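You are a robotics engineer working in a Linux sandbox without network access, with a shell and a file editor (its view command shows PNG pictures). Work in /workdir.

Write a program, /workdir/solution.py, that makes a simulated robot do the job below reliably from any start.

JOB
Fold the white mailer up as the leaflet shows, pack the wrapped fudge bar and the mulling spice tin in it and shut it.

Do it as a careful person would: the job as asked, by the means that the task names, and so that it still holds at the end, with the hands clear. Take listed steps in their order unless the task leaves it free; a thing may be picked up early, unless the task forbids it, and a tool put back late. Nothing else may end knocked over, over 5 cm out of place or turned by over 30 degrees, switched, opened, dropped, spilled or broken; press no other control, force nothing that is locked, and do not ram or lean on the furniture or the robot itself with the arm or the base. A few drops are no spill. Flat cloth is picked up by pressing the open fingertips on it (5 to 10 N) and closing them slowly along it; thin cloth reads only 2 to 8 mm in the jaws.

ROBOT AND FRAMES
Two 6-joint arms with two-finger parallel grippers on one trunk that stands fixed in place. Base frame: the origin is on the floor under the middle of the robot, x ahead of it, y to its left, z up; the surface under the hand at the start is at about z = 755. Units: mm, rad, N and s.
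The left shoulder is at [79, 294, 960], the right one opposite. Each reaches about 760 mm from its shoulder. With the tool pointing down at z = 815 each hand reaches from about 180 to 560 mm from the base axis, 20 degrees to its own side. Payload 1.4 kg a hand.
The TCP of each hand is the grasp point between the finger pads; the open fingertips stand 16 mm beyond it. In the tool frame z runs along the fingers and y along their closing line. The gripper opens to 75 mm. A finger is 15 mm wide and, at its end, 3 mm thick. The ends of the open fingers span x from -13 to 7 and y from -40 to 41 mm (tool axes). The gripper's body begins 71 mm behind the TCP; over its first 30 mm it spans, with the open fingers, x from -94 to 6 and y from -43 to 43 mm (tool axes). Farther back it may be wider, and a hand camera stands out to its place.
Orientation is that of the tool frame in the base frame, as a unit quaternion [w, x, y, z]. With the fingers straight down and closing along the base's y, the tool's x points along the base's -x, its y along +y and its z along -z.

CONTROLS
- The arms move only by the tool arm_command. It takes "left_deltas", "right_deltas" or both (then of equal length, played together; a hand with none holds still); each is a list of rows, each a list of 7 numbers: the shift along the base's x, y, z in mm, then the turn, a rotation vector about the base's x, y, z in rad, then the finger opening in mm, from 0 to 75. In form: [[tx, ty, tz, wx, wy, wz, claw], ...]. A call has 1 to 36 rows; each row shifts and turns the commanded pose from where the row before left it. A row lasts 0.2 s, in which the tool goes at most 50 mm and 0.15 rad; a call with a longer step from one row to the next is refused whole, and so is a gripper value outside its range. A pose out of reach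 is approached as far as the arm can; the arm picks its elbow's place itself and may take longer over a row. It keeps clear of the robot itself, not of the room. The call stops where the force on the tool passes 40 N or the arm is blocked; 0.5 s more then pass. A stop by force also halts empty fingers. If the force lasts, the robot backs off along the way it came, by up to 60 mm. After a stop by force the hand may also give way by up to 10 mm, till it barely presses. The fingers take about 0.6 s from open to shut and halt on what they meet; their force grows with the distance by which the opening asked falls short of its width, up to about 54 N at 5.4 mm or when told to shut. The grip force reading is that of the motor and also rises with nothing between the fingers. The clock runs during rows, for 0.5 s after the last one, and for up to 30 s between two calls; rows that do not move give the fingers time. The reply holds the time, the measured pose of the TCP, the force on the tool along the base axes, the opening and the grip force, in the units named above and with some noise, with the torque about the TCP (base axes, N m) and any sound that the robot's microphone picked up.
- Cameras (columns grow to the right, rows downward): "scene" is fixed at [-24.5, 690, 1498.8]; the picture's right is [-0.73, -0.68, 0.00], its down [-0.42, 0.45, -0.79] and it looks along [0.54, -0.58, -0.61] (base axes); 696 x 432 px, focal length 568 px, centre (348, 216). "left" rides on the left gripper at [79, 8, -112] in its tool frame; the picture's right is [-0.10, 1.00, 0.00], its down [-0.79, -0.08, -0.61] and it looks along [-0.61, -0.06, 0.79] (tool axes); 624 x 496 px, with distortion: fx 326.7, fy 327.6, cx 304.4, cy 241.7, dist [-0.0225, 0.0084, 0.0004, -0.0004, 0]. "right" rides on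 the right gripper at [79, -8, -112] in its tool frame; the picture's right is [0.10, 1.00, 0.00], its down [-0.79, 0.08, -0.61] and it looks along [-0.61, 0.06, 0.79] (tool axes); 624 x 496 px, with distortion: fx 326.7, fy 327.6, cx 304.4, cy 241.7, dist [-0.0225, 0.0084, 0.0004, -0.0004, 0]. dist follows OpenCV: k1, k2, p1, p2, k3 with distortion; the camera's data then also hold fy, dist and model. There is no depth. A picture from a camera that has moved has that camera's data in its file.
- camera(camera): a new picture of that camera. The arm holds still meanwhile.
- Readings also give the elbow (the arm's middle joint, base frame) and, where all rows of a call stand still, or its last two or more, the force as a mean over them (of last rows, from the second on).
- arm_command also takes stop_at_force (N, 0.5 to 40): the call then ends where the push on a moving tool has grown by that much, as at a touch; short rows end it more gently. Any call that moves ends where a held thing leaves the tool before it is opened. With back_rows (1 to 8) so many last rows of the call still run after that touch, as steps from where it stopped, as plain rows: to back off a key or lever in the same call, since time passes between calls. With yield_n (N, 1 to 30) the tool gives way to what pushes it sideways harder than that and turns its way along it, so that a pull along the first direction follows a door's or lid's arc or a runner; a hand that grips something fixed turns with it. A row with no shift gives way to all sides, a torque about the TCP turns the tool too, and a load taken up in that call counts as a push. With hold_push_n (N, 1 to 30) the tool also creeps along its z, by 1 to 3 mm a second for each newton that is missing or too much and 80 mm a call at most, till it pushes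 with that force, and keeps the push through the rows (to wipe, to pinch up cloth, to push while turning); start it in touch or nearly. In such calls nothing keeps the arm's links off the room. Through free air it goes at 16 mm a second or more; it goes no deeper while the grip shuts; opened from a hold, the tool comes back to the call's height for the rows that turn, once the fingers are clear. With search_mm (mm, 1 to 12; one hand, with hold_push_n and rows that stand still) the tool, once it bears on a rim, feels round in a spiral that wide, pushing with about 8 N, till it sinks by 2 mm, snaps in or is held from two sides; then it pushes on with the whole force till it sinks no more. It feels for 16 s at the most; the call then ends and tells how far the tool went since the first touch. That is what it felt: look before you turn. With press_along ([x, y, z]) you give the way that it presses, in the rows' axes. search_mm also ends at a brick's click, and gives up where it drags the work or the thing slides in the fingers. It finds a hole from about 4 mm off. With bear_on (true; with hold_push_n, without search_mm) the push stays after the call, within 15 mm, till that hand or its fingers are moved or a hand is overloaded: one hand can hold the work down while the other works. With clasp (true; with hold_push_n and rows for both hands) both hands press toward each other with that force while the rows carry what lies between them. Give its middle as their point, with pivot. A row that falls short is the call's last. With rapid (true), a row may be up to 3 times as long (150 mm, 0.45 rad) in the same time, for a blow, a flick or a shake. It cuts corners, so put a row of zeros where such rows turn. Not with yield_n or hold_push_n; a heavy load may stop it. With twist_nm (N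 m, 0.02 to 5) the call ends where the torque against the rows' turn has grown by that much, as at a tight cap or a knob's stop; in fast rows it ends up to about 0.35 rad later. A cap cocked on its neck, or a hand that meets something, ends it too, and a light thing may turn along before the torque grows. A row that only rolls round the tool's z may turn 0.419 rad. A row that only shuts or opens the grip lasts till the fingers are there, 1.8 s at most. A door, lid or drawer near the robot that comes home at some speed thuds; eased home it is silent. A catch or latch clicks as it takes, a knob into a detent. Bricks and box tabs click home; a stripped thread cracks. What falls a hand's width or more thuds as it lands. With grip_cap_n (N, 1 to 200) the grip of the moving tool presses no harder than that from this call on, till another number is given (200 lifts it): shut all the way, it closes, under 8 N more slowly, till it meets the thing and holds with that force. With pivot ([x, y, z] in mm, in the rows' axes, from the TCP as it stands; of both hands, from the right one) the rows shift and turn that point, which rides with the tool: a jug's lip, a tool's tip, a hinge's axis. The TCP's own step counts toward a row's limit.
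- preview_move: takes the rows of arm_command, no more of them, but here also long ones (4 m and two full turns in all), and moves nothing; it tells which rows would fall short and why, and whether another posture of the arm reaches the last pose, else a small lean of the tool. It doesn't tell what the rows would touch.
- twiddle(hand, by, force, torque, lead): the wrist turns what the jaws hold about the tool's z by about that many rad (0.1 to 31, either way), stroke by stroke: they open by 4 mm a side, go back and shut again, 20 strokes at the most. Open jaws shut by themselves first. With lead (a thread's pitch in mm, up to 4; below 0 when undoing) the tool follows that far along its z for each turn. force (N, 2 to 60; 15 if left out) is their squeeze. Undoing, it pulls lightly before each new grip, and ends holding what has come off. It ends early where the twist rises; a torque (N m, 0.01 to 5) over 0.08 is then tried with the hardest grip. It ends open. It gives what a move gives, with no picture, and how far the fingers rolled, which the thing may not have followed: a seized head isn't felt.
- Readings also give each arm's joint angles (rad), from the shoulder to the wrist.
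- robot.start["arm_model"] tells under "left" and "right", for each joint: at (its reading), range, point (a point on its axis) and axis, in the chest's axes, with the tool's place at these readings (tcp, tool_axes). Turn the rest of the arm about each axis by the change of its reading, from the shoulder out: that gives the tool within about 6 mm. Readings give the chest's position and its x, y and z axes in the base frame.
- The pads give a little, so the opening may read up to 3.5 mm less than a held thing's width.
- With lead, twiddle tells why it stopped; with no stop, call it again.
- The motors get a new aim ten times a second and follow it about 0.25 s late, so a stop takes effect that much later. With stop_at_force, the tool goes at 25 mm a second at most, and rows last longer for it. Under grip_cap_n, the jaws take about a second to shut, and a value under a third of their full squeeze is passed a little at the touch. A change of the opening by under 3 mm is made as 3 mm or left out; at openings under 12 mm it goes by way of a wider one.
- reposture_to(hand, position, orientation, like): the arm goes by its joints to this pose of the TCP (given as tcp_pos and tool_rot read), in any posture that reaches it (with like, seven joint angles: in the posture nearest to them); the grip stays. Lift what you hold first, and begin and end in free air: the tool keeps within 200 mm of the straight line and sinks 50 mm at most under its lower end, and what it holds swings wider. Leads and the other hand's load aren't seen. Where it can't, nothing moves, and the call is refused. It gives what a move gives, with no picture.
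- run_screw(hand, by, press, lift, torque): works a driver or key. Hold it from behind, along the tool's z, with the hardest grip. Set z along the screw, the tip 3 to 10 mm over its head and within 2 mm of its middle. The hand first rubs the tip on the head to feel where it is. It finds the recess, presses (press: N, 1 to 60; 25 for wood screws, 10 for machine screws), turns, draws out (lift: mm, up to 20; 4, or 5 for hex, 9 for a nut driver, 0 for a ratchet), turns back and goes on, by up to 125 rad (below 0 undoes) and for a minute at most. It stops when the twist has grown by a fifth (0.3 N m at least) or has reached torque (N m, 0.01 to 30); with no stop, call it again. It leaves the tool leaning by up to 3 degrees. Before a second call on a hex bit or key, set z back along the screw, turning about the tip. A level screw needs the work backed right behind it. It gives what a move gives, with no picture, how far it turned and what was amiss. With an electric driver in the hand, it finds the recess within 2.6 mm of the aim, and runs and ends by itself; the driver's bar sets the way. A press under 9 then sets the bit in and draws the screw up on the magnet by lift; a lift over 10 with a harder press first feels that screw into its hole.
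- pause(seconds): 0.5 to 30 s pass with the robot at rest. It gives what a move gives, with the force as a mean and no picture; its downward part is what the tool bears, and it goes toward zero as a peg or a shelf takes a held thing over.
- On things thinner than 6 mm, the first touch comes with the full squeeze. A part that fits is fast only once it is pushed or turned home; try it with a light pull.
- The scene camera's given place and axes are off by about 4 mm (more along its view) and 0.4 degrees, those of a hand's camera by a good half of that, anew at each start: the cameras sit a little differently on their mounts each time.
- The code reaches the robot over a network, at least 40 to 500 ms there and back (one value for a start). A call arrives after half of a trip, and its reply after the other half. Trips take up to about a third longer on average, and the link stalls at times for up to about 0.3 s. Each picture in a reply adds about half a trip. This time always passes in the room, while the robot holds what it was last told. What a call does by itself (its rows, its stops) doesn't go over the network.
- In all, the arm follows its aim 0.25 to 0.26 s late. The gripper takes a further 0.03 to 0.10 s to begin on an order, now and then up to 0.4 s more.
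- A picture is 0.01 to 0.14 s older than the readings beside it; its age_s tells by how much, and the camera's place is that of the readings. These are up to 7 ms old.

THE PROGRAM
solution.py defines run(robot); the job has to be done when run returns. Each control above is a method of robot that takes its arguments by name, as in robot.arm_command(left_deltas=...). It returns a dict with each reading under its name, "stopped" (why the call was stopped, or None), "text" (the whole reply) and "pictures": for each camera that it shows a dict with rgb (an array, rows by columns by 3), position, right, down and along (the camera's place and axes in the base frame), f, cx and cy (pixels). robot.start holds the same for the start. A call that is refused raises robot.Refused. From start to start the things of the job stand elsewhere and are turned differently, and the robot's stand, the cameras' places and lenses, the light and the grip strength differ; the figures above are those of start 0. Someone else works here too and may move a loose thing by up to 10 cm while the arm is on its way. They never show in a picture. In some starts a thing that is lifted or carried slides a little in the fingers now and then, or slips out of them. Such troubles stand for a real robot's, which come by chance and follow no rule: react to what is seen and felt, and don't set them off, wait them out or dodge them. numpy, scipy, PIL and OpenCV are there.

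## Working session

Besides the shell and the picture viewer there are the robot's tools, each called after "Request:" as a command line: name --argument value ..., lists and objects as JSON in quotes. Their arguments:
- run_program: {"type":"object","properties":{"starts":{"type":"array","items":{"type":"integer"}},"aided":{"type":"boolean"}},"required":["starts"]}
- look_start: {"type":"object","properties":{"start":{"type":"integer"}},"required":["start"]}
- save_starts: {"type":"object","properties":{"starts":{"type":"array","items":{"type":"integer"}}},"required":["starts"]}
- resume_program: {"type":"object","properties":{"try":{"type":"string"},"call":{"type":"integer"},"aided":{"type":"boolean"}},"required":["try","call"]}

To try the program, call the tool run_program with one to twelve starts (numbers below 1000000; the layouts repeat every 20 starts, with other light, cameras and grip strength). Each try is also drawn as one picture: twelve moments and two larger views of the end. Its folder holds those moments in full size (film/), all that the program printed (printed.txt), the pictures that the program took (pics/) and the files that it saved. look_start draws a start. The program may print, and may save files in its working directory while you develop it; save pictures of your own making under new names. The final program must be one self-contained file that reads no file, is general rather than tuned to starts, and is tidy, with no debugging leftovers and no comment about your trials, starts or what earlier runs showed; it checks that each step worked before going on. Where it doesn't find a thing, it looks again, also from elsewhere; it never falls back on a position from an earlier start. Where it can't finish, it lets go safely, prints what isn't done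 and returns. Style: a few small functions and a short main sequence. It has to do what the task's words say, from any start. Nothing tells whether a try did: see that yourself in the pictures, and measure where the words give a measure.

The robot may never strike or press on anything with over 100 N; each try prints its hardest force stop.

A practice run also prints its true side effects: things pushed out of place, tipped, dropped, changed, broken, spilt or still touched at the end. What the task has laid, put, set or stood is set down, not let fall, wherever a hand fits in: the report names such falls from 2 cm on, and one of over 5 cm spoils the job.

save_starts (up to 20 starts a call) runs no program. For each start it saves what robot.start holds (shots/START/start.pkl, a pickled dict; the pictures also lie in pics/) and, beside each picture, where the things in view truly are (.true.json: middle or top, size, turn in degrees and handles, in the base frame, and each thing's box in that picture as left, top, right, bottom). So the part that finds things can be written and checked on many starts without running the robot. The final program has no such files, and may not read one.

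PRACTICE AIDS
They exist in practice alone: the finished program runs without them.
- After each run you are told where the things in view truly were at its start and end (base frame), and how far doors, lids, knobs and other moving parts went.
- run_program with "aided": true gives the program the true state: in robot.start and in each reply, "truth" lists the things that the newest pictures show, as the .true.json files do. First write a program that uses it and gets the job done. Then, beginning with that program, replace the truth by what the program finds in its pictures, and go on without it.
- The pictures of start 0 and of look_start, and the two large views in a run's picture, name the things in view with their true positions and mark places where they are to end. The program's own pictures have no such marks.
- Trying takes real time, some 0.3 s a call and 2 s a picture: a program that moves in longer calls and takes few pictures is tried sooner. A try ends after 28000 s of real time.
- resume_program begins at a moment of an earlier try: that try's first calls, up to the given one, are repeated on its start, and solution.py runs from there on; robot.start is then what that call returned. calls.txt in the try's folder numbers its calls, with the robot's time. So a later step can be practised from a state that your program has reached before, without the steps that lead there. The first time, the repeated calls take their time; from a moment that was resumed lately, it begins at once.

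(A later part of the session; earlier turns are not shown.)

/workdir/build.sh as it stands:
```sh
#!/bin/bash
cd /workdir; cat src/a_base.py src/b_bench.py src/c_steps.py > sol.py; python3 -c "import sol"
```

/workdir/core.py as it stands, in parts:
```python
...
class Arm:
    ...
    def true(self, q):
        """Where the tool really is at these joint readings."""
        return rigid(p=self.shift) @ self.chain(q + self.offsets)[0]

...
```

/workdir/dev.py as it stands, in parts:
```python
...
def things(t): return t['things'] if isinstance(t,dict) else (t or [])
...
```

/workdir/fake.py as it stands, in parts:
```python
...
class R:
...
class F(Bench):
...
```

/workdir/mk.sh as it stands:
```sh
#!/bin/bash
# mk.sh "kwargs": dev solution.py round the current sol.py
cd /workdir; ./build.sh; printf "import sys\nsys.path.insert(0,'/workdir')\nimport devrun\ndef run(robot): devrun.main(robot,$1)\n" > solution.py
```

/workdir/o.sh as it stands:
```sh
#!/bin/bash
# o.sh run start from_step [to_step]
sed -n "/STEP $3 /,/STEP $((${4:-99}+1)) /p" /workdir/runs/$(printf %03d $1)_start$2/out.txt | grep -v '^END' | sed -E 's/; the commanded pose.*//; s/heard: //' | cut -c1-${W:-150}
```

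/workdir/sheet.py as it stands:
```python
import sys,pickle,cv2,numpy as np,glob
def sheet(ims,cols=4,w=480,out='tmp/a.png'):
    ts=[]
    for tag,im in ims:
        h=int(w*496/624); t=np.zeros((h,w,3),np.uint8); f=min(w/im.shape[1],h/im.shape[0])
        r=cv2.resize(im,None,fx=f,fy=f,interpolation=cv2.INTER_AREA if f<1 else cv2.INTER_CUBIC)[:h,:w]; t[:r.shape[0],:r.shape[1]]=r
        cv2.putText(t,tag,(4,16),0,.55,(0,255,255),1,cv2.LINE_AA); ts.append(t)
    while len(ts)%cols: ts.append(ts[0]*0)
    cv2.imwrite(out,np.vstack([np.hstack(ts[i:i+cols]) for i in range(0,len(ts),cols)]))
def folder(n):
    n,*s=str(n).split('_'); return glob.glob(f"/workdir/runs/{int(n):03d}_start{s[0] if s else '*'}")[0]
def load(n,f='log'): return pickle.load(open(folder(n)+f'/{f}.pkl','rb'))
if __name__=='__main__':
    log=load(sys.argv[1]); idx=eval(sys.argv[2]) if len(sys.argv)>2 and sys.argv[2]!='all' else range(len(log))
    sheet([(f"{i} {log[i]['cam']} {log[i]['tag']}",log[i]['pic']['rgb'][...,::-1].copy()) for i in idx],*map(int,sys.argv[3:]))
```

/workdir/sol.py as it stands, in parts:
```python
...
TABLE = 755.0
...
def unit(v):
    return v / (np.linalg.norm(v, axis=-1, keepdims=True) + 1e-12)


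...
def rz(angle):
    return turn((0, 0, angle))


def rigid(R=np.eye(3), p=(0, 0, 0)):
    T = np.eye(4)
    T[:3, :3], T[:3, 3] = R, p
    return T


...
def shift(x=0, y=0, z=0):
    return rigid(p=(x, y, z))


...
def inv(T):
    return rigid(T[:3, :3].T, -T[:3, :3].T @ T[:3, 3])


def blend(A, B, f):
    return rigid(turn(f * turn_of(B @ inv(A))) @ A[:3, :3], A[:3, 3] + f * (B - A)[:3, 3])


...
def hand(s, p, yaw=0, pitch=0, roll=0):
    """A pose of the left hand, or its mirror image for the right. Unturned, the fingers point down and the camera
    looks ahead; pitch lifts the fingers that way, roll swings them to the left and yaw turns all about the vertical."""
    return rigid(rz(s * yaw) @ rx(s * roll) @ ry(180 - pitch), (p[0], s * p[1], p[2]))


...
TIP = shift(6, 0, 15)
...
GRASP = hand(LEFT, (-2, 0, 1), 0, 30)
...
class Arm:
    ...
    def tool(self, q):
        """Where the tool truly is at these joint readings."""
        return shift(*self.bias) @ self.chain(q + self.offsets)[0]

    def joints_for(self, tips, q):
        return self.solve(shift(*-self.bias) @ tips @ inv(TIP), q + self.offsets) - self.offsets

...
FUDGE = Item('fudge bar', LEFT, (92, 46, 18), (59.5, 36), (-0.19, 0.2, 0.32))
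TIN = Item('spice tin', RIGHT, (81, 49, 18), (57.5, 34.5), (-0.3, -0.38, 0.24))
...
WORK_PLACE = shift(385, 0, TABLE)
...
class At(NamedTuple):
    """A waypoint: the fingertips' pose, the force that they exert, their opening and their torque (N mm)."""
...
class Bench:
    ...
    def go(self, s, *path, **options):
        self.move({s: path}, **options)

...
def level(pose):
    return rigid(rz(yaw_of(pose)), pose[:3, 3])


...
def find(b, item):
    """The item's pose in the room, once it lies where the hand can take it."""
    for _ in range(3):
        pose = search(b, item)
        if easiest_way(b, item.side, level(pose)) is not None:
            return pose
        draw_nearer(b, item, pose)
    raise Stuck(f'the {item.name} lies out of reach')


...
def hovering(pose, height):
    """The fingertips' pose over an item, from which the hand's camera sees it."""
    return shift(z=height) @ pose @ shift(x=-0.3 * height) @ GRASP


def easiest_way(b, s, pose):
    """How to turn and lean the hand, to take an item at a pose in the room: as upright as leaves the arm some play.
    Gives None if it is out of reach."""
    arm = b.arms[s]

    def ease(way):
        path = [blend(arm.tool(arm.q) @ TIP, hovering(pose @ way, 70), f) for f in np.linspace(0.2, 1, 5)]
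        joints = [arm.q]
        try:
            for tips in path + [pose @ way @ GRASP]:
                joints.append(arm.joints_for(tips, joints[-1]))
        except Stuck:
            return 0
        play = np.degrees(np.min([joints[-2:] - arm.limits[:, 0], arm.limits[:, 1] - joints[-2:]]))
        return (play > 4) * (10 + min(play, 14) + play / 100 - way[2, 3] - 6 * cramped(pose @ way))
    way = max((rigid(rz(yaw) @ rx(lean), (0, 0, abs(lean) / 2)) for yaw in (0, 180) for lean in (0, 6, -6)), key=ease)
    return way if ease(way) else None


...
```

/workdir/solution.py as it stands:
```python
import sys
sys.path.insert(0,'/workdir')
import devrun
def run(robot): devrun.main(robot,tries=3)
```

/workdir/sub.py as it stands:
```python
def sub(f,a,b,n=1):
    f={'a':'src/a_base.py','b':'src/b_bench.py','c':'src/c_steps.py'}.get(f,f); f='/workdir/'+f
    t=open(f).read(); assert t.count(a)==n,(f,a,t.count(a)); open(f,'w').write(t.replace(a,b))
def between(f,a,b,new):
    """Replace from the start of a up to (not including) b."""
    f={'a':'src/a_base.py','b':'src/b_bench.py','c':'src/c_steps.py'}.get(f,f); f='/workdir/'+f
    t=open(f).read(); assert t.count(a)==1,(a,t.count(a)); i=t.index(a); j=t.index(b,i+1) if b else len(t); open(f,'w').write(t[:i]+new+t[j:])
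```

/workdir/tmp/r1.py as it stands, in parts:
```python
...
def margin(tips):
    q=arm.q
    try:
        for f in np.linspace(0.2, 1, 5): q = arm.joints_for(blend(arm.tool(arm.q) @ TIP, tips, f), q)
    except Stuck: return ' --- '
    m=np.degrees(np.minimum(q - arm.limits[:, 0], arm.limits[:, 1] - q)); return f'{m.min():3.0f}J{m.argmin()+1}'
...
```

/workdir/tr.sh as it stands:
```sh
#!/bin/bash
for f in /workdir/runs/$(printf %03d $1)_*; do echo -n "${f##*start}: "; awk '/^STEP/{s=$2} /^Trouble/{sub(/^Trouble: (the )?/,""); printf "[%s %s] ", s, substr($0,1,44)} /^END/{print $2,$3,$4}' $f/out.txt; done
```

```bash
cd /workdir && sed -n 1,235p src/a_base.py
```

```text
"""Fold the white mailer, pack the fudge bar and the spice tin in it and shut it.

Lengths are in mm, angles in degrees and forces in N. A hand's pose is that of its fingertips in the mailer's frame:
the origin is on the table under the middle of the mailer's floor, x points toward its lid and y to the left.
A hand, or a side of the mailer, is named by the sign s of its y.
"""
import copy
import re
from contextlib import contextmanager, suppress
from functools import partial
from typing import NamedTuple

import cv2
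import numpy as np
from scipy.optimize import least_squares
from scipy.spatial.transform import Rotation

LEFT, RIGHT = 1, -1
SIDES = {LEFT: 'left', RIGHT: 'right'}
TABLE = 755.0


class Stuck(Exception):
    """A step did not work."""


def require(condition, trouble):
    if not condition:
        raise Stuck(trouble)


# ---------------------------------------------------------------- geometry

def vec(*a):
    return np.array(a, float)


def unit(v):
    return v / (np.linalg.norm(v, axis=-1, keepdims=True) + 1e-12)


def turn(v):
    return cv2.Rodrigues(np.radians(np.asarray(v, float)))[0]


def turn_of(R):
    return np.degrees(Rotation.from_matrix(R[:3, :3]).as_rotvec())


def rx(angle):
    return turn((angle, 0, 0))


def ry(angle):
    return turn((0, angle, 0))


def rz(angle):
    return turn((0, 0, angle))


def rigid(R=np.eye(3), p=(0, 0, 0)):
    T = np.eye(4)
    T[:3, :3], T[:3, 3] = R, p
    return T


def about(point, R):
    return rigid(R, point - R @ point)


def shift(x=0, y=0, z=0):
    return rigid(p=(x, y, z))


def apply(T, P):
    return np.asarray(P, float) @ T[:3, :3].T + T[:3, 3]


def inv(T):
    return rigid(T[:3, :3].T, -T[:3, :3].T @ T[:3, 3])


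def blend(A, B, f):
    return rigid(turn(f * turn_of(B @ inv(A))) @ A[:3, :3], A[:3, 3] + f * (B - A)[:3, 3])


def distance(A, B):
    return np.linalg.norm((A - B)[:3, 3])


def yaw_of(T):
    return np.degrees(np.arctan2(T[1, 0], T[0, 0]))


def inside(outline, P):
    a = np.array(outline, float)
    b = np.roll(a, -1, 0)
    x, y = P[..., :1], P[..., 1:2]
    cut = a[:, 0] + (y - a[:, 1]) * (b[:, 0] - a[:, 0]) / (b[:, 1] - a[:, 1] + 1e-12)
    return (((a[:, 1] > y) != (b[:, 1] > y)) & (x < cut)).sum(-1) % 2 == 1


def hand(s, p, yaw=0, pitch=0, roll=0):
    """A pose of the left hand, or its mirror image for the right. Unturned, the fingers point down and the camera
    looks ahead; pitch lifts the fingers that way, roll swings them to the left and yaw turns all about the vertical."""
    return rigid(rz(s * yaw) @ rx(s * roll) @ ry(180 - pitch), (p[0], s * p[1], p[2]))


def withdrawn(pose, by):
    return pose @ shift(z=-by)


def down(force):
    return vec(0, 0, -force)


# ---------------------------------------------------------------- the arms

JOINTS = [0, 1, 3, 4, 5, 6]
JOINT_STIFFNESS = vec(80, 80, 80, 10, 10, 10) * 1000
JOINT_FRICTION = np.radians([0.2, 0.56, 0.45, 0.33, 0.33, 0.27])
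JOINT_ERROR = np.radians([0.7, 0.7, 0.7, 2.5, 2.5, 2.5])
TIP = shift(6, 0, 15)
CAMERA_MOUNT = {LEFT: rigid(turn((-28.45, -31.35, 91.77)), (79.5, 7.9, -112.2)),
                RIGHT: rigid(turn((-30.58, -27.70, 81.11)), (79.3, -7.6, -111.5))}
FINGER_OUTLINE = vec((8.3, 15.2, -35.8), (8.1, 6.3, -13.9), (8.0, 1.4, 15.0), (8.5, 0, 15.3), (-4.9, 0, 12.3),
                     (-26.3, 0, -12))
FINGER_PARTS = [vec((8.5, 0, 15.3), (8, 1.4, 15), (-5, 0, 12.3), (8, 6.3, -14), (8, 0, -14), (-28, 0, -14),
                    (-28, 5, -14)),
                vec((8, 6.3, -14), (8, 0, -14), (-28, 0, -14), (8, 26, -64), (8, 0, -64), (-75, 0, -64),
                    (-75, 26, -64))]
GRASP = hand(LEFT, (-2, 0, 1), 0, 30)
LOAD = apply(TIP @ inv(GRASP), [(x, y, z) for x in (-48, 48) for y in (-25, 25) for z in (-2, 20)])
HAND_BODY = vec(*[(x, y, z) for x in (-94, 10) for y in (-48, 48) for z in (-60, -125)])


class Arm:
    """One arm: its kinematics, the errors of its readings and the pose that it was last told."""

    def __init__(self, s, start):
        self.name = SIDES[s]
        model, chest = start['arm_model'][self.name], vec(*start['chest position'])
        self.home = np.array(model['at'])[JOINTS]
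        self.limits = np.array(model['range'])[JOINTS]
        self.points = np.array(model['point'])[JOINTS] + chest
        self.axes = unit(np.array(model['axis'])[JOINTS])
        self.rest = rigid(Rotation.from_matrix(np.array(model['tool_axes']).T).as_matrix(), model['tcp'] + chest)
        self.offsets, self.bias = np.zeros(6), np.zeros(3)
        self.mount, self.lag = CAMERA_MOUNT[s], np.zeros(6)
        self.read(start)
        self.grip = self.width
        self.restart()
        self.stopped = False

    def read(self, reply):
        w, *xyz = reply[self.name + '_tool_rot']
        self.reading = rigid(Rotation.from_quat([*xyz, w]).as_matrix(), reply[self.name + '_tcp_pos'])
        self.q = self.solve(self.reading, np.array(reply[self.name + '_joint angles'])[JOINTS])
        self.width = reply[self.name + '_width']

    def restart(self):
        """After a stop, the robot takes the measured pose as its command."""
        self.told, self.push, self.stopped = self.reading, np.zeros((2, 3)), True
        self.wanted, self.loaded, self.way = self.q, self.q, np.zeros(6)

    def chain(self, q):
        T, points, axes = np.eye(4), [], []
        for point, axis, angle in zip(self.points, self.axes, np.degrees(q - self.home)):
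            points.append(apply(T, point))
            axes.append(T[:3, :3] @ axis)
            T = T @ about(point, turn(axis * angle))
        return T @ self.rest, np.array(points), np.array(axes)

    def solve(self, goal, q):
        for _ in range(40):
            T, points, axes = self.chain(q)
            miss = np.r_[(goal - T)[:3, 3], 200 * np.radians(turn_of(goal @ inv(T)))]
            if np.abs(miss).max() < 0.03:
                return q
            J = np.vstack([np.cross(axes, T[:3, 3] - points).T, 200 * axes.T])
            step = np.linalg.solve(J.T @ J + 30 * np.eye(6), J.T @ miss)
            q = np.clip(q + step * min(1, 0.3 / np.abs(step).max()), *(self.limits + [-0.3, 0.3]).T)
        raise Stuck(f'the {self.name} hand cannot reach {goal[:3, 3].round()}')

    def tool(self, q):
        """Where the tool truly is at these joint readings."""
        return shift(*self.bias) @ self.chain(q + self.offsets)[0]

    def joints_for(self, tips, q):
        return self.solve(shift(*-self.bias) @ tips @ inv(TIP), q + self.offsets) - self.offsets

    def row(self, tips, push, grip):
        """The next row. It leads the soft joints by their friction and by as much as the push bends them."""
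        self.wanted, self.push, self.grip = self.joints_for(tips, self.wanted), push, grip
        T, points, axes = self.chain(self.wanted)
        torques = np.cross(axes, (T @ TIP)[:3, 3] - points) @ push[0] + axes @ push[1]
        loaded = self.wanted + torques / JOINT_STIFFNESS
        travel, self.loaded = loaded - self.loaded, loaded
        self.way = np.where(np.abs(travel) > 4e-4, np.sign(travel), self.way)
        self.lag = self.lag * np.exp(-np.abs(travel) / 0.5)
        T = self.chain(np.clip(loaded + self.way * JOINT_FRICTION + self.lag, *(self.limits + [0.02, -0.02]).T))[0]
        step, spin = (T - self.told)[:3, 3], turn_of(T @ inv(self.told))
        step, spin = step / max(1, np.linalg.norm(step) / 49), spin / max(1, np.linalg.norm(spin) / 8.5)
        self.told = rigid(turn(spin) @ self.told[:3, :3], self.told[:3, 3] + step)
        return [*step.tolist(), *np.radians(spin).tolist(), float(grip)]

    def learn_lag(self):
        """Put what is missing in free air down to the joints, or after a stop to the command that the robot took."""
        if self.stopped:
            wanted, self.stopped = self.chain(self.wanted)[0], False
            self.told = rigid((self.reading @ inv(wanted) @ self.told)[:3, :3],
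                              (self.told + self.reading - wanted)[:3, 3])
        else:
            miss = self.wanted - self.q
            way = np.where(np.abs(miss) > 1e-3, np.sign(miss), self.way)
            self.lag, self.way = np.clip(self.lag + np.where(way == self.way, 0.8, 0.4) * miss, -0.015, 0.015), way

    def hand_parts(self):
        fingers = [part * (1, s, 1) + (0, s * self.width / 2, 0) for s in SIDES for part in FINGER_PARTS]
        load = [LOAD] if self.grip == 0 and self.width > 30 else []
        return [apply(self.tool(self.q), part) for part in fingers + [HAND_BODY] + load]


# ---------------------------------------------------------------- pictures

IMAGE_WEIGHT = 0.3


class View:
    """One picture, with its lens and the pose of its camera. Its methods take points in the camera's frame.

    An edge is a point on a border, with two neighbours: one outward, where it is mostly darker, and one along it."""

    def __init__(self, picture):
```

```bash
cd /workdir && ./tr.sh 68; ./tr.sh 67; sed -n 296,335p src/c_steps.py | tail -32; cat tmp/r3.py | head -40
```

```text
141: [6 left ears do not stay in] all done 482
143: [6 left ears do not stay in] all done 484
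144: [6 left ears do not stay in] all done 482
146: [6 left ears do not stay in] [6 left ears do not stay in] [14 right wing does not stay in] all done 545
148: [4 front wall does not stand] [6 left ears do not stay in] [6 left ears do not stay in] [7 right ears do not stay in] all done 575
150: [6 left ears do not stay in] [6 left ears do not stay in] [10 left hand cannot reach [555. 576. 838.]] [10 left hand cannot reach [570. 585. 856.]] [10 left hand cannot reach [567. 583. 855.]] FAILED 10 pack
151: [6 left ears do not stay in] all done 509
154: [6 left ears do not stay in] all done 478
156: [4 front wall stays flat] [6 left ears do not stay in] [7 right ears do not stay in] all done 556
157: [3 left wing stays flat] [6 left ears do not stay in] all done 539
102: all done 468
105: [4 stopped in row 2 (left hand): the force on t] [8 stopped in row 4 (left hand): the force on t] [10 mailer is not in sight] [15 mailer is not in sight] [15 lid does not stay shut] all done 591
113: [6 left ears do not stay in] [15 stopped in row 8 (right hand): the force on ] [15 stopped in row 8 (right hand): the force on ] [15 mailer is not in sight] FAILED 15 shut
120: [15 lid does not stay shut] all done 482
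132: [6 left ears do not stay in] [15 mailer is not in sight] [15 mailer is not in sight] [15 mailer is not in sight] FAILED 15 shut
134: [6 left ears do not stay in] [11 right hand cannot reach [ 577. -260.  839.]] [11 right hand cannot reach [ 578. -260.  839.]] [11 right hand cannot reach [ 577. -260.  839.]] FAILED 11 pack
135: [3 left wing stays flat] [6 left ears do not stay in] all done 535
136: [6 left ears do not stay in] [6 left ears do not stay in] [6 left ears do not stay in] FAILED 6 fold
138: [6 left ears do not stay in] all done 502
139: [6 left ears do not stay in] [15 lid does not bend] [15 mailer is not in sight] [15 lid does not stay shut] FAILED 15 shut
    """Squeeze the double wall shut while lifting it, then stroke it down till both its tabs have clicked home."""
    def at(z, y=85.3, force=0, grip=None):
        return At(hand(s, (0, y, z), 0, 30), down(force), grip)
    b.go(s, at(32, 82, grip=30), at(36, 84, grip=22), step=2)
    for squeeze in (5, 8, 4, 10, 6):
        b.go(s, *[at(36, grip=15)] * 2, at(41), *[at(43, grip=0)] * 3, step=2, grip_cap_n=FREE_GRIP)
        if b.arms[s].width < 6.5:
            break
        b.go(s, *[at(40)] * 3, grip_cap_n=squeeze)
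        b.go(s, at(26, force=4 + 1.5 * squeeze), step=2)
        if b.clicks >= 2:
            break
    b.go(s, *[at(28, grip=30)] * 4, at(100), hand(s, (-30, 130, 150), -40, 30), grip_cap_n=FREE_GRIP)


def lock_side(b, s):
    """A side wall is locked once both its tabs have been heard to click."""
    loose, shapes = {**WALLS, part(s, 'outer'): (0, 92)}, (side_wall(s, 0, 0, 0), side_wall(s, 51, 45, 66))
    if b.clicks < 2:
        survey(b, -s, WALLS)
        if b.angles['back'] < 83:
            with holding_lid(b, -s, 7):
                b.wait(2)
            survey(b, -s, WALLS)
        with holding_front(b, -s):
            survey(b, s, loose, shapes)
            roll_side(b, s)
            seat_tabs(b, s)
    require(b.clicks >= 2, f'the {SIDES[s]} side wall does not lock')
    b.angles.update({**side_wall(s), part(s, 'front ear'): 90, part(s, 'back ear'): 90}, front=88, back=89)
    b.clicks = 0

import sys; sys.path.insert(0,'/workdir')
import fake,sol,numpy as np,clr
from sol import *
b=fake.F(fake.R(10)); b.log=[]; b.held={1:False,-1:False}; b.home=(425,130); b.mailer=WORK_PLACE
for it,(x,y,yaw) in((FUDGE,(586,571,148)),(FUDGE,(680,530,148)),(FUDGE,(660,560,100)),(FUDGE,(500,600,0)),(TIN,(680,-230,90)),(TIN,(640,-230,90)),(TIN,(600,-230,90)),(TIN,(690,-290,-66)),(TIN,(650,-160,90))):
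    s=it.side; b.go(s,At(inv(b.mailer) @ hand(s, (440,440, TABLE + 180), pitch=10), grip=0)); pose=rigid(rz(yaw),(x,y,TABLE)); w=easiest_way(b,s,pose); b.log=[]
    try: draw_nearer(b,it,pose); m=np.min([r[s][2] for l in b.log for r in l[2]],0); o=clr.check(b,[r for l in b.log for r in l[2]],dict.fromkeys(PANELS,0),b.mailer,[s],b.home,14)
    except Stuck as e: m=e; o=''
    print(x,y,yaw,None if w is None else w[2,3]*2,m,o)
```

```bash
cd /workdir && ./o.sh 68 150 10 | head -70
```

```text
STEP 10 pack the fudge bar call 357 t678 real1585
 #54 359 pack:1299 L 0.82 0.81 M385,2,-0 d3,3 err6,5,2 h-1
 #55 361 look_inside:1163 L 0.71 0.73 0.72 0.73 M383,1,-1 d-2,-1 err4,4,1 h-3 front=89/89 lid=-0/-1
 #55 361 look_inside:1164 fudge bar None true [585. 492. 764.] y151.0 t0
 #56 364 look_on_table:1175 fudge bar [578. 506. 756.] y152 true [585. 492. 764.] y151.0 t0
 #57 368 pick:1226 fudge bar [580. 504. 757.] y-29 true [585. 492. 764.] y151.0 t0
 #58 372 pick:1226 fudge bar [579. 584. 759.] y-31 true [586. 571. 764.] y148.0 t0
Trouble: the left hand cannot reach [555. 576. 838.]
 #59 380 pack:1299 L 0.82 M383,1,-1 d1,1 err4,4,1 h-2
 #60 382 look_inside:1163 L 0.74 0.75 0.74 0.75 M382,0,-1 d-1,-1 err3,3,1 h-3 front=88/89 lid=-1/-1
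 #60 382 look_inside:1164 fudge bar None true [586. 571. 764.] y148.0 t0
 #61 385 look_on_table:1175 fudge bar [579. 585. 757.] y148 true [586. 571. 764.] y148.0 t0
 #62 389 pick:1226 fudge bar [579. 586. 758.] y149 true [586. 571. 764.] y148.0 t0
 #63 391 pick:1226 fudge bar [579. 584. 758.] y149 true [586. 571. 764.] y148.0 t0
Trouble: the left hand cannot reach [570. 585. 856.]
 #64 400 pack:1299 L 0.82 M383,1,-1 d1,1 err4,4,1 h-2
 #65 402 look_inside:1163 L 0.72 0.73 0.72 0.73 M382,1,-1 d-1,-0 err3,4,1 h-3 front=89/89 lid=-0/-1
 #65 402 look_inside:1164 fudge bar None true [583. 570. 764.] y148.0 t0
 #66 405 look_on_table:1175 fudge bar [575. 583. 757.] y148 true [583. 570. 764.] y148.0 t0
 #67 409 pick:1226 fudge bar [576. 585. 758.] y149 true [583. 570. 764.] y148.0 t0
 #68 413 pick:1226 fudge bar [577. 582. 757.] y149 true [583. 570. 764.] y148.0 t0
Trouble: the left hand cannot reach [567. 583. 855.]
```

```bash
cd /workdir && cat devrun.py | head -120
```

```text
"""Development wrapper round sol.py: logs estimates against the truth, keeps pictures and checkpoints."""
import sys,pickle,glob,copy,traceback,inspect,time
sys.path.insert(0,'/workdir')
import numpy as np, sol
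from sheet import folder
from dev import things,angles_of,ab,brief
np.set_printoptions(precision=0,suppress=True,linewidth=200)
def where():
    f=inspect.currentframe()
    while f:
        if f.f_code.co_filename.endswith('sol.py') and f.f_code.co_name not in('go','move','play','grip','approach','park','survey','look','sight','settle','wait','steer'): return f'{f.f_code.co_name}:{f.f_lineno}'
        f=f.f_back
def state(b): return copy.deepcopy({k:v for k,v in b.__dict__.items() if k!='robot'})
class Spy:
    def __init__(s,robot,n=0): s._r=robot; s.start=robot.start; s.Refused=robot.Refused; s.n=n; s.log=[]; s.calls=[]; s.last=robot.start; s.truth=robot.start.get('truth'); s.bench=None
    def __getattr__(s,name):
        def f(**kw):
            r=getattr(s._r,name)(**kw); s.n+=1; w=where()
            if r.get('truth'): s.truth=r['truth']
            if name=='camera':
                p=r['pictures'][kw['camera']]
                s.log.append(dict(tag=f'{s.n} {w}',cam=kw['camera'],pic=p,truth=r.get('truth'),state=state(s.bench)))
            else:
                s.last=r; s.calls.append(dict(n=s.n,at=w,kw=kw,reply={k:v for k,v in r.items() if k not in('pictures',)}))
                if r.get('stopped'): print('  STOP',s.n,w,r['stopped'][:90])
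                for l in r['text'].split('\n'):
                    if any(k in l.lower() for k in('heard','short','reach')): print('  TEXT',s.n,w,l[-100:])
            return r
        return f
FIT=[]; CHEAT=[]
def true_place(t):
    m=[x for x in things(t) if x['name']=='white mailer']
    return sol.rigid(sol.rz(m[0]['yaw']+90),(*m[0]['centre'][:2],sol.TABLE)) if m else None
def cheat(b,s,loose,sight):
    """True angles; the place from the picture, begun at the true one plus the last offset."""
    view=b.look(s); t=b.robot.truth; b.angles={**b.angles,**angles_of(t)}; P=true_place(t); look=b.look; arm=b.arms[s]; bias=arm.bias
    first=not hasattr(b,'off')
    if P is not None and not first: b.mailer=b.off@P
    G=b.mailer; b.look=lambda s: view
    sp=sol.search_place; sol.search_place=lambda view,camera,angles,span: sp(view,camera,angles,16)
    try:
        sight(b,s,{})
        if not first and (sol.distance(b.mailer,G)>11 or abs(sol.yaw_of(sol.inv(G)@b.mailer))>4): FIT.append('FAR'); b.mailer=G; arm.bias=bias
        elif P is not None: b.off=sol.shift(*(b.mailer-P)[:3,3])
    except sol.Stuck: FIT.append('NONE')
    finally: del b.look; sol.search_place=sp
    return view
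def hook():
    fit,sight,spot,hear,cal=sol.fit_mailer,sol.Bench.sight,sol.spot,sol.Bench.hear,sol.calibrate
    def fit2(*a,**k): r=fit(*a,**k); FIT.append(f'{r[2]:.2f}'); return r
    def sight2(b,s,loose,*a,**k):
        del FIT[:]; old=b.mailer
        try: return cheat(b,s,loose,sight) if CHEAT else sight(b,s,loose,*a,**k)
        finally:
            t=b.robot.truth; A=angles_of(t); m=[x for x in things(t) if x['name']=='white mailer']; L=b.robot.log[-1]; L.update(loose=loose,after=state(b))
            d=sol.inv(old)@b.mailer
            e=f"err{b.mailer[0,3]-m[0]['centre'][0]:.0f},{b.mailer[1,3]-m[0]['centre'][1]:.0f},{sol.yaw_of(b.mailer)-m[0]['yaw']-90:.0f}" if m else ''
            off=[k for k in sol.PANELS if k in loose or (k in A and abs(A[k]-b.angles[k])>12)]
            print(f" #{len(b.robot.log)-1} {b.robot.n} {where()} {'LR'[s<0]} {' '.join(FIT)} M{b.mailer[0,3]:.0f},{b.mailer[1,3]:.0f},{sol.yaw_of(b.mailer):.0f} d{d[0,3]:.0f},{d[1,3]:.0f} {e} h{b.arms[s].bias[2]:.0f}",*[f"{ab(k)}{'=' if k in loose else '!'}{b.angles[k]:.0f}"+(f'/{A[k]:.0f}' if k in A else '') for k in off])
    def spot2(view,item,*a,**k):
        r=spot(view,item,*a,**k); b=B[0]; T=[x for x in things(b.robot.truth) if item.name in x['name']]; b.robot.log[-1].update(spot=(item.name,a,r,view.pose))
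        print(f" #{len(b.robot.log)-1} {b.robot.n} {where()} {item.name}",None if r is None else f'{r[:3,3]} y{sol.yaw_of(r):.0f}','true',*[f"{np.array(x['centre'])} y{x['yaw']} t{x.get('tilt')}" for x in T]); return r
    def hear2(b,r):
        hear(b,r); c=b.robot.calls[-1]; c.update(tips={s:b.tips(s) for s in sol.SIDES},aim={s:b.aim(s) for s in sol.SIDES},push={s:b.arms[s].push for s in sol.SIDES})
    def cal2(b,s): r=cal(b,s); len(s)==8 and print(' calib',*FIT,f'rms {r:.2f}',np.degrees([a.offsets for a in b.arms.values()]).round(1).tolist(),*[a.bias for a in b.arms.values()],b.mailer[:2,3]); return r
    sol.fit_mailer,sol.Bench.sight,sol.spot,sol.Bench.hear,sol.calibrate=fit2,sight2,spot2,hear2,cal2
B=[]
def film(names,rows,cams):
    """Cut the moves of these functions into short calls, with a picture after each."""
    play=sol.Bench.play
    def play2(b,aims,**o):
        w=where()
        if w.split(':')[0] not in names or getattr(b,'_in',0): return play(b,aims,**o)
        n=len(next(iter(aims.values()))); k=-(-n//rows); cuts=np.linspace(0,n,k+1).round().astype(int)
        for i,j in zip(cuts,cuts[1:]):
            b._in=1
            try: play(b,{s:a[i:j] for s,a in aims.items()},**o)
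            finally: b._in=0
            for c in cams: b.robot.camera(camera=sol.SIDES[{'own':1,'other':-1}[c]*list(aims)[0]] if c in('own','other') else c)
            print(f"   ~{len(b.robot.log)-len(cams)} {w}",*[f"{'LR'[s<0]}{b.aim(s)[:3,3]} tr{b.trail(s)} w{b.arms[s].width:.0f}/{b.arms[s].grip:.0f}" for s in aims],'|',' '.join(x for x in brief(b.robot.truth).split() if not SHOW or any(x.startswith(p) for p in SHOW)))
    sol.Bench.play=play2
SHOW=[]
def main(robot,resume=None,until=99,tries=None,snap=(),rows=6,cams=('scene',),show='',cheating=False,steps=0):
    """resume: (run, step number)"""
    out=sys.stdout; sys.stdout=open('out.txt','w',buffering=1); hook(); film(snap,rows,cams); SHOW[:]=show.split(); CHEAT[:]=[1]*cheating; first=0; t0=time.time()
    if resume:
        cks=[(r[1],*pickle.load(open(folder(r[0])+f'/ck_{r[1]}.pkl','rb'))) for r in ([resume] if isinstance(resume,tuple) else resume)]
        first,n,st=min(cks,key=lambda c:sum(np.abs(a.reading[:3,3]-robot.start[a.name+'_tcp_pos']).sum() for a in c[2]['arms'].values()))
        if steps: until=first+steps-1
        for a in st['arms'].values():
            if hasattr(a,'rising'): a.lag=np.zeros(6); a.way=2.*a.rising-1; del a.rising
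        b=sol.Bench.__new__(sol.Bench); b.first_place=sol.WORK_PLACE; b.__dict__.update(st); b.robot=spy=Spy(robot,n)
    else: spy=Spy(robot); b=sol.Bench(spy)
    spy.bench=b; B.append(b); res='all done'
    try:
        for k,(what,step) in list(enumerate(sol.STEPS))[first:until+1]:
            pickle.dump((spy.n,state(b)),open(f'ck_{k}.pkl','wb')); print(f"STEP {k} {what} call {spy.n} t{spy.last['time_s']:.0f} real{time.time()-t0:.0f}")
            if not sol.attempt(b,step,**({'tries':tries} if tries else {})): res=f'FAILED {k} {what}'; break
        else: pickle.dump((spy.n,state(b)),open(f'ck_{k+1}.pkl','wb'))
    except Exception: traceback.print_exc(file=sys.stdout); res='CRASH'
    print('END',res,spy.n,brief(spy.truth)); pickle.dump(spy.log,open('log.pkl','wb')); pickle.dump(spy.calls,open('calls.pkl','wb')); sys.stdout=out; print(res)
```

```bash
cd /workdir && cat tmp/r2.py | head -30; python3 - <<'E'
from sub import *
sub('c','''    arm = b.arms[s]

    def ease(way):
        path = [blend(arm.tool(arm.q) @ TIP, hovering(pose @ way, 70), f) for f in np.linspace(0.2, 1, 5)]
        joints = [arm.q]
        try:
            for tips in path + [pose @ way @ GRASP]:
                joints.append(arm.joints_for(tips, joints[-1]))
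        except Stuck:
            return 0
        play = np.degrees(np.min([joints[-2:] - arm.limits[:, 0], arm.limits[:, 1] - joints[-2:]]))
''','''    arm = b.arms[s]
    pose = shift(*margin * unit(pose[:2, 3] - arm.points[0, :2])) @ pose

    def ease(way):
        path = [blend(arm.tool(arm.q) @ TIP, hovering(pose @ way, 70), f) for f in np.linspace(0.2, 1, 5)]
        joints = [arm.q]
        try:
            for tips in path + [pose @ way @ GRASP, shift(z=75) @ pose @ way @ GRASP]:
                joints.append(arm.joints_for(tips, joints[-1]))
        except Stuck:
            return 0
        play = np.degrees(np.min([joints[-3:] - arm.limits[:, 0], arm.limits[:, 1] - joints[-3:]]))
''')
sub('c','def easiest_way(b, s, pose):','def easiest_way(b, s, pose, margin=0):')
sub('c','''    Gives None if it is out of reach."""''','''    Gives None if it is out of reach, or would be if it lay farther off by the margin."""''')
sub('c','if easiest_way(b, item.side, level(pose)) is not None:','if easiest_way(b, item.side, level(pose), 10) is not None:')
E
./build.sh; cd tmp; cat > r4.py <<'E'
import sys; sys.path.insert(0,'/workdir')
import fake,sol,numpy as np,json,glob
from sol import *
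from dev import things
import pickle
for st in range(20):
    b=fake.F(fake.R(st)); b.log=[]; b.held={1:False,-1:False}; b.mailer=WORK_PLACE
    T={}
    for f in glob.glob(f'/workdir/shots/{st}/**/*.true.json',recursive=True):
        for x in things(json.load(open(f))): T[x['name']]=x
    out=[]
    for it in (FUDGE,TIN):
        x=[v for k,v in T.items() if it.name in k]
        if not x: out.append('?'); continue
        x=x[0]; s=it.side; b.go(s,At(inv(b.mailer) @ hand(s, (450,330, TABLE + 180), pitch=10), grip=0))
        pose=rigid(rz(x['yaw']),(*x['centre'][:2],TABLE))
        m=[m for m in range(0,200,10) if easiest_way(b,s,pose,m) is not None]
        out.append(f"{x['centre'][:2]} y{x['yaw']} m{max(m) if m else None}")
    print(st,*out)
b=fake.F(fake.R(10)); b.log=[]; b.held={1:False,-1:False}; b.mailer=WORK_PLACE;b.go(1,At(inv(b.mailer) @ hand(1, (440,440, TABLE + 180), pitch=10), grip=0))
print([easiest_way(b,1,rigid(rz(148),(579,585,TABLE)),m) is not None for m in (-30,-20,-10,0,10)])
E
OMP_NUM_THREADS=1 python3 r4.py
```

```text
import sys; sys.path.insert(0,'/workdir')
import fake,sol,numpy as np
from sol import *
ew=sol.easiest_way
def ew2(b,s,pose):
    w=ew(b,s,pose); P=pose@w; print('  ','LR'[s<0],P[:2,3],f'yaw{yaw_of(P):.0f} lean{2*w[2,3]:.0f}',end=';'); return w
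sol.easiest_way=ew2
for n in map(int,sys.argv[1:]):
    print(n,end=' '); b=fake.dry(n); seen={}
    for w,ss,rec,A,M in b.log:
        for s in ss:
            m=np.min([r[s][2] for r in rec],0)
            if m.min()<5: seen[w,s]=min(seen.get((w,s),(99,)),(round(m.min()),f'J{m.argmin()+1}'))
    print('\n  limits',*[f'{w}{"LR"[s<0]} {j}:{m}' for (w,s),(m,j) in seen.items()],sep='; ')
0 [578.0, 450.0] y-136.0 m70 [589.0, -282.0] y-66.0 m40
1 [493.0, 380.0] y13.0 m160 [490.0, -304.0] y-168.0 m180
2 [381.0, 311.0] y-159.0 m190 [403.0, -379.0] y-94.0 m190
3 [454.0, 312.0] y-7.0 m190 [457.0, -337.0] y-98.0 m140
4 [534.0, 345.0] y122.0 m100 [528.0, -298.0] y-95.0 m80
5 [511.0, 474.0] y-93.0 m90 [544.0, -192.0] y-44.0 m90
6 [445.0, 435.0] y145.0 m180 [476.0, -184.0] y-95.0 m140
7 [521.0, 329.0] y1.0 m140 [544.0, -294.0] y88.0 m50
8 [434.0, 368.0] y168.0 m190 [404.0, -239.0] y-93.0 m190
9 [388.0, 474.0] y20.0 m190 [479.0, -289.0] y-103.0 m140
10 [585.0, 492.0] y151.0 m30 ?
11 [428.0, 413.0] y25.0 m190 [401.0, -192.0] y-94.0 m190
12 [466.0, 458.0] y141.0 m140 [513.0, -240.0] y-71.0 m100
13 [556.0, 348.0] y-9.0 m110 [565.0, -311.0] y-96.0 m40
14 [508.0, 504.0] y-93.0 m90 ?
15 [384.0, 406.0] y-44.0 m190 [430.0, -225.0] y97.0 m160
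16 [478.0, 421.0] y-139.0 m170 [537.0, -223.0] y114.0 m80
17 [461.0, 478.0] y-77.0 m110 [527.0, -219.0] y-117.0 m110
18 [369.0, 288.0] y62.0 m190 [405.0, -413.0] y-88.0 m190
19 [408.0, 457.0] y-164.0 m190 [486.0, -292.0] y110.0 m140
[True, True, True, False, False]
```

```bash
cd /workdir && ./o.sh 68 146 14 | head -20; echo; ./o.sh 68 148 4 | head -24; echo; ./o.sh 68 156 4 | head -24; echo; ./o.sh 68 157 3 | head -24
```

```text
STEP 14 fold the right wing call 451 t871 real2055
 #72 453 fold_wing:1351 L 0.81 0.81 M383,5,0 d-1,-0 err-2,-1,-1 h0
 #73 460 fold_wing:1353 R 0.83 0.84 M384,-4,0 d-1,-4 err-2,-6,-1 h3 lid=-0/-1 RW=2/0
 #74 474 fold_wing:1364 R 0.69 0.77 0.67 0.78 M377,-7,-2 d-7,-3 err-2,-4,-1 h3 lid=4/1 RW=19/18
Trouble: the right wing does not stay in
 #75 478 fold_wing:1351 L 0.76 0.75 M377,-5,-2 d-0,2 err-2,-2,-1 h0
 #76 486 fold_wing:1353 R 0.81 0.81 0.79 0.81 M380,-3,0 d-5,-3 err-3,-3,0 h3 lid=3/1 RW=19/18
 #77 500 fold_wing:1364 R 0.82 0.81 0.82 0.81 M382,-2,-0 d1,1 err-2,-3,-0 h3 lid=-1/-1 RW=90/92
STEP 15 shut the lid call 500 t960 real2264
 #78 502 shut_lid:1422 L 0.79 0.79 0.59 0.79 0.79 0.79 0.66 0.79 M384,1,-0 d2,4 err-0,0,-0 h1 lid=-1/-1 flap=78/80
 #79 505 shut_lid:1425 R 0.76 0.67 M380,-2,-0 d-3,-4 err-4,-3,-0 h4
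 #80 511 shut_lid:1428 L 0.81 0.80 0.81 0.81 M382,-1,-0 d2,2 err-1,-2,-0 h1 lid=-1/-1 flap=78/80
 #81 525 shut_lid:1431 L 0.69 0.70 0.65 0.66 M381,-3,1 d-1,-2 err-2,-4,-0 h3 lid=37/35 flap=77/80
 #82 545 shut_lid:1440 L 0.86 0.87 0.55 0.86 M382,2,1 d1,4 err-1,1,-0 h1 lid=86/91

STEP 4 fold the front wall up call 92 t164 real280
 #21 94 fold_front:948 L 0.87 0.87 M289,29,0 d-0,-0 err-13,-5,-1 h-0 front=0/-0 back=47/47
 #22 97 drag:856 L 0.91 0.91 M288,28,-0 d-1,-1 err-14,-6,-1 h-1 back=48/47
 #23 103 drag:856 L 0.92 0.92 M399,-4,-2 d2,-4 err-14,-6,-1 h-1 back=42/42
 #24 106 peel:887 L 0.91 M402,-3,-1 d2,2 err-11,-5,-0 h-3
 #25 118 fold_front:953 L 0.87 0.87 M400,-1,-1 d-1,2 err-11,-3,-0 h-0 front=17/19 back=42/42
 #26 137 fold_front:969 L 0.24 0.26 0.73 0.81 M425,1,-9 d24,3 err-12,-4,-1 h2 front=58/59 back=41/42 LFE=0/0 RFE=-1/-0
 #27 139 fold_front:969 L 0.83 0.83 M424,2,-9 d-1,1 err-13,-3,-1 h1 front=59/59 back=41/42 LFE=0/0 RFE=-1/-0
Trouble: the front wall does not stand
 #28 143 fold_front:948 L 0.83 0.83 M424,2,-9 d1,-0 err-13,-3,-1 h1 front=59/59 back=41/42
 #29 162 fold_front:969 L 0.87 0.88 M425,2,-9 d1,-1 err-13,-2,-1 h0 front=87/88 back=41/42 LFE=-10/-11 RFE=-10/-11
STEP 5 fold the back wall up call 162 t298 real558
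 #30 164 fold_back:997 L 0.83 0.83 M424,-0,-9 d-0,-2 err-14,-4,-1 h-0 front=87/88 back=41/42
 #31 167 drag:856 L 0.87 M423,-1,-9 d-1,-2 err-15,-5,-1 h-0
 #32 173 drag:856 L 0.89 M366,1,0 d-3,1 err-12,-4,0 h-1
 #33 193 fold_back:1001 L 0.65 0.87 0.45 0.88 M362,2,2 d-5,0 err-9,-4,-1 h0 front=80/82 back=89/88 LBE=-13/-13 RBE=-8/-13
STEP 6 fold the left ears in call 193 t368 real689
 #34 195 fold_ears:1053 R 0.85 0.85 M361,-0,2 d-0,-2 err-10,-6,-1 h4 front=82/82 back=87/88
 #35 201 fold_ears:1055 L 0.88 0.89 M384,4,0 d-1,4 err-11,-3,-1 h1 front=87/88 back=85/85 LFE=-10/-11 LBE=-14 LW=20/19
 #36 208 fold_ears:1060 L 0.90 0.90 M383,2,-0 d-0,-2 err-12,-5,-1 h2 front=87/88 back=87/88
 #37 219 fold_ears:1060 L 0.81 0.82 M381,-4,-0 d-3,-6 err-10,-4,-0 h2 front=88/90 back=88/88
 #38 232 fold_ears:1063 L 0.75 0.84 M382,-2,-1 d2,2 err-13,-4,-1 h3 front=87/88 back=86/87 LFE=90/94 LBE=1/1
Trouble: the left ears do not stay in
 #39 236 fold_ears:1053 R 0.83 0.82 M382,-5,-0 d-0,-3 err-13,-7,-0 h4 front=88/88 back=85/87

STEP 4 fold the front wall up call 87 t161 real273
 #19 89 fold_front:948 L 0.95 0.95 M304,23,-1 d-0,-0 err4,-2,-0 h1 front=0/-0 back=47/47
 #20 92 drag:856 L 0.94 0.94 M304,22,-1 d-0,-1 err4,-3,-0 h0 back=47/47
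 #21 98 drag:856 L 0.75 0.92 M407,-5,1 d10,-5 err5,-4,0 h-1 back=42/42
 #22 101 peel:887 L 0.90 M409,-4,2 d1,1 err7,-3,1 h-3
 #23 113 fold_front:953 L 0.93 0.93 M409,-2,1 d0,2 err5,-1,-0 h1 front=9/8 back=41/42
Trouble: the front wall stays flat
 #24 117 fold_front:948 L 0.93 0.93 M410,-2,1 d1,0 err6,-1,-0 h0 front=8/8 back=41/42
 #25 120 drag:856 L 0.90 0.90 M409,-5,0 d-1,-3 err5,-4,-1 h-0 back=42/42
 #26 126 drag:856 L 0.92 0.92 M402,-2,0 d5,-2 err5,-4,0 h-1 back=41/42
 #27 129 peel:887 L 0.89 M403,-1,0 d1,1 err6,-3,0 h-3
  STOP 136 peel:893 stopped in row 3 (left hand): the held thing left the tool
 #28 143 fold_front:953 L 0.92 0.92 M405,4,1 d1,5 err6,-1,-0 h0 front=16/16 back=41/42
 #29 162 fold_front:969 L 0.90 0.90 M404,4,1 d-0,-0 err5,-1,-0 h1 front=88/88 back=41/42 LFE=-12/-12 RFE=-10/-12
STEP 5 fold the back wall up call 162 t285 real501
 #30 164 fold_back:997 L 0.91 0.91 M403,3,0 d-1,-1 err4,-2,-1 h0 front=88/88 back=41/42
 #31 167 drag:856 L 0.88 M404,1,1 d1,-1 err5,-4,-0 h-0
 #32 173 drag:856 L 0.90 M386,2,0 d4,2 err6,-2,0 h-1
 #33 193 fold_back:1001 L 0.92 0.92 0.67 0.92 M384,1,0 d-2,-1 err5,-3,0 h2 front=79/79 back=88/88 LBE=-15/-15 RBE=-8/-15
STEP 6 fold the left ears in call 193 t353 real644
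 #34 195 fold_ears:1053 R 0.87 0.87 M383,2,1 d-1,1 err4,-2,1 h6 front=79/79 back=86/88
 #35 201 fold_ears:1055 L 0.93 0.93 M385,-1,0 d-0,-1 err5,-3,0 h3 front=87/88 back=86/86 LFE=-12/-12 LBE=-15 LW=20/19
 #36 208 fold_ears:1060 L 0.92 0.91 M385,-1,-0 d1,0 err5,-3,-0 h3 front=87/88 back=86/87
 #37 217 fold_ears:1060 L 0.48 0.79 0.75 0.78 M381,-9,1 d-4,-9 err12,-0,0 h3 front=87/89 back=99/102

STEP 3 raise the lid call 53 t84 real110
 #13 55 raise_lid:912 L 0.96 0.96 M379,128,0 d-0,-1 err4,-2,0 h1 back=0/-0
 #14 58 drag:856 L 0.95 M378,128,-0 d-0,-1 err3,-2,-0 h0
 #15 64 drag:856 L 0.95 M310,18,1 d-2,-12 err5,-3,0 h-0
 #16 67 peel:887 L 0.89 M309,18,1 d-1,-0 err4,-3,-0 h-0
 #17 82 raise_lid:920 L 0.83 0.95 M308,22,1 d-1,4 err3,0,-0 h-1 LW=9/9
Trouble: the left wing stays flat
 #18 90 raise_lid:912 L 0.94 0.94 M308,20,1 d0,-3 err3,-3,-0 h1 back=0/-0
 #19 93 drag:856 L 0.95 M308,18,1 d0,-1 err3,-5,-0 h-0
 #20 99 drag:856 L 0.94 M313,28,-0 d1,-2 err4,-3,-0 h-0
 #21 102 peel:887 L 0.81 0.81 M313,29,-0 d0,1 err4,-2,-0 h-0
 #22 115 raise_lid:920 L 0.85 0.97 M309,30,-1 d-4,1 err2,-0,-0 h-2 LW=25/26
 #23 125 raise_lid:930 L 0.94 0.95 M310,27,-1 d1,-3 err3,-3,-0 h1 back=47/46 LW=26/26
STEP 4 fold the front wall up call 125 t221 real355
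 #24 127 fold_front:948 L 0.94 0.93 M309,27,-1 d-1,-0 err2,-3,-0 h1 front=1/-0 back=46/46
 #25 130 drag:856 L 0.94 0.94 M310,26,-1 d1,-1 err3,-4,-0 h0 back=47/46
 #26 136 drag:856 L 0.28 0.28 0.91 0.91 M413,-4,1 d16,-4 err4,-4,-0 h0 back=41/42
 #27 138 drag:856 L 0.92 0.93 M413,-4,1 d0,0 err4,-4,0 h-0 back=42/42
 #28 144 drag:856 L 0.91 0.91 M401,0,-0 d4,0 err5,-2,-0 h-0 back=41/42
 #29 147 peel:887 L 0.89 M400,-1,-0 d-1,-1 err4,-3,-0 h-2
 #30 159 fold_front:953 L 0.90 0.80 M400,1,-0 d-0,2 err4,-2,-0 h0 front=16/16 back=41/41
 #31 178 fold_front:969 L 0.91 0.90 M400,2,-0 d0,0 err4,-1,1 h1 front=88/88 back=41/41 LFE=-12/-13 RFE=-9/-13
STEP 5 fold the back wall up call 178 t314 real530
 #32 180 fold_back:997 L 0.91 0.90 M400,2,-0 d0,-0 err4,-1,1 h1 front=88/88 back=41/41
```

```bash
cd /workdir && cp -r src src_069 && ./mk.sh "" && python3 fake.py r 0 10 2>&1 | tail -5
```

```text
start 0 calls 322 rows 2029
  limits
start 10 calls 322 rows 2039
  limits
```

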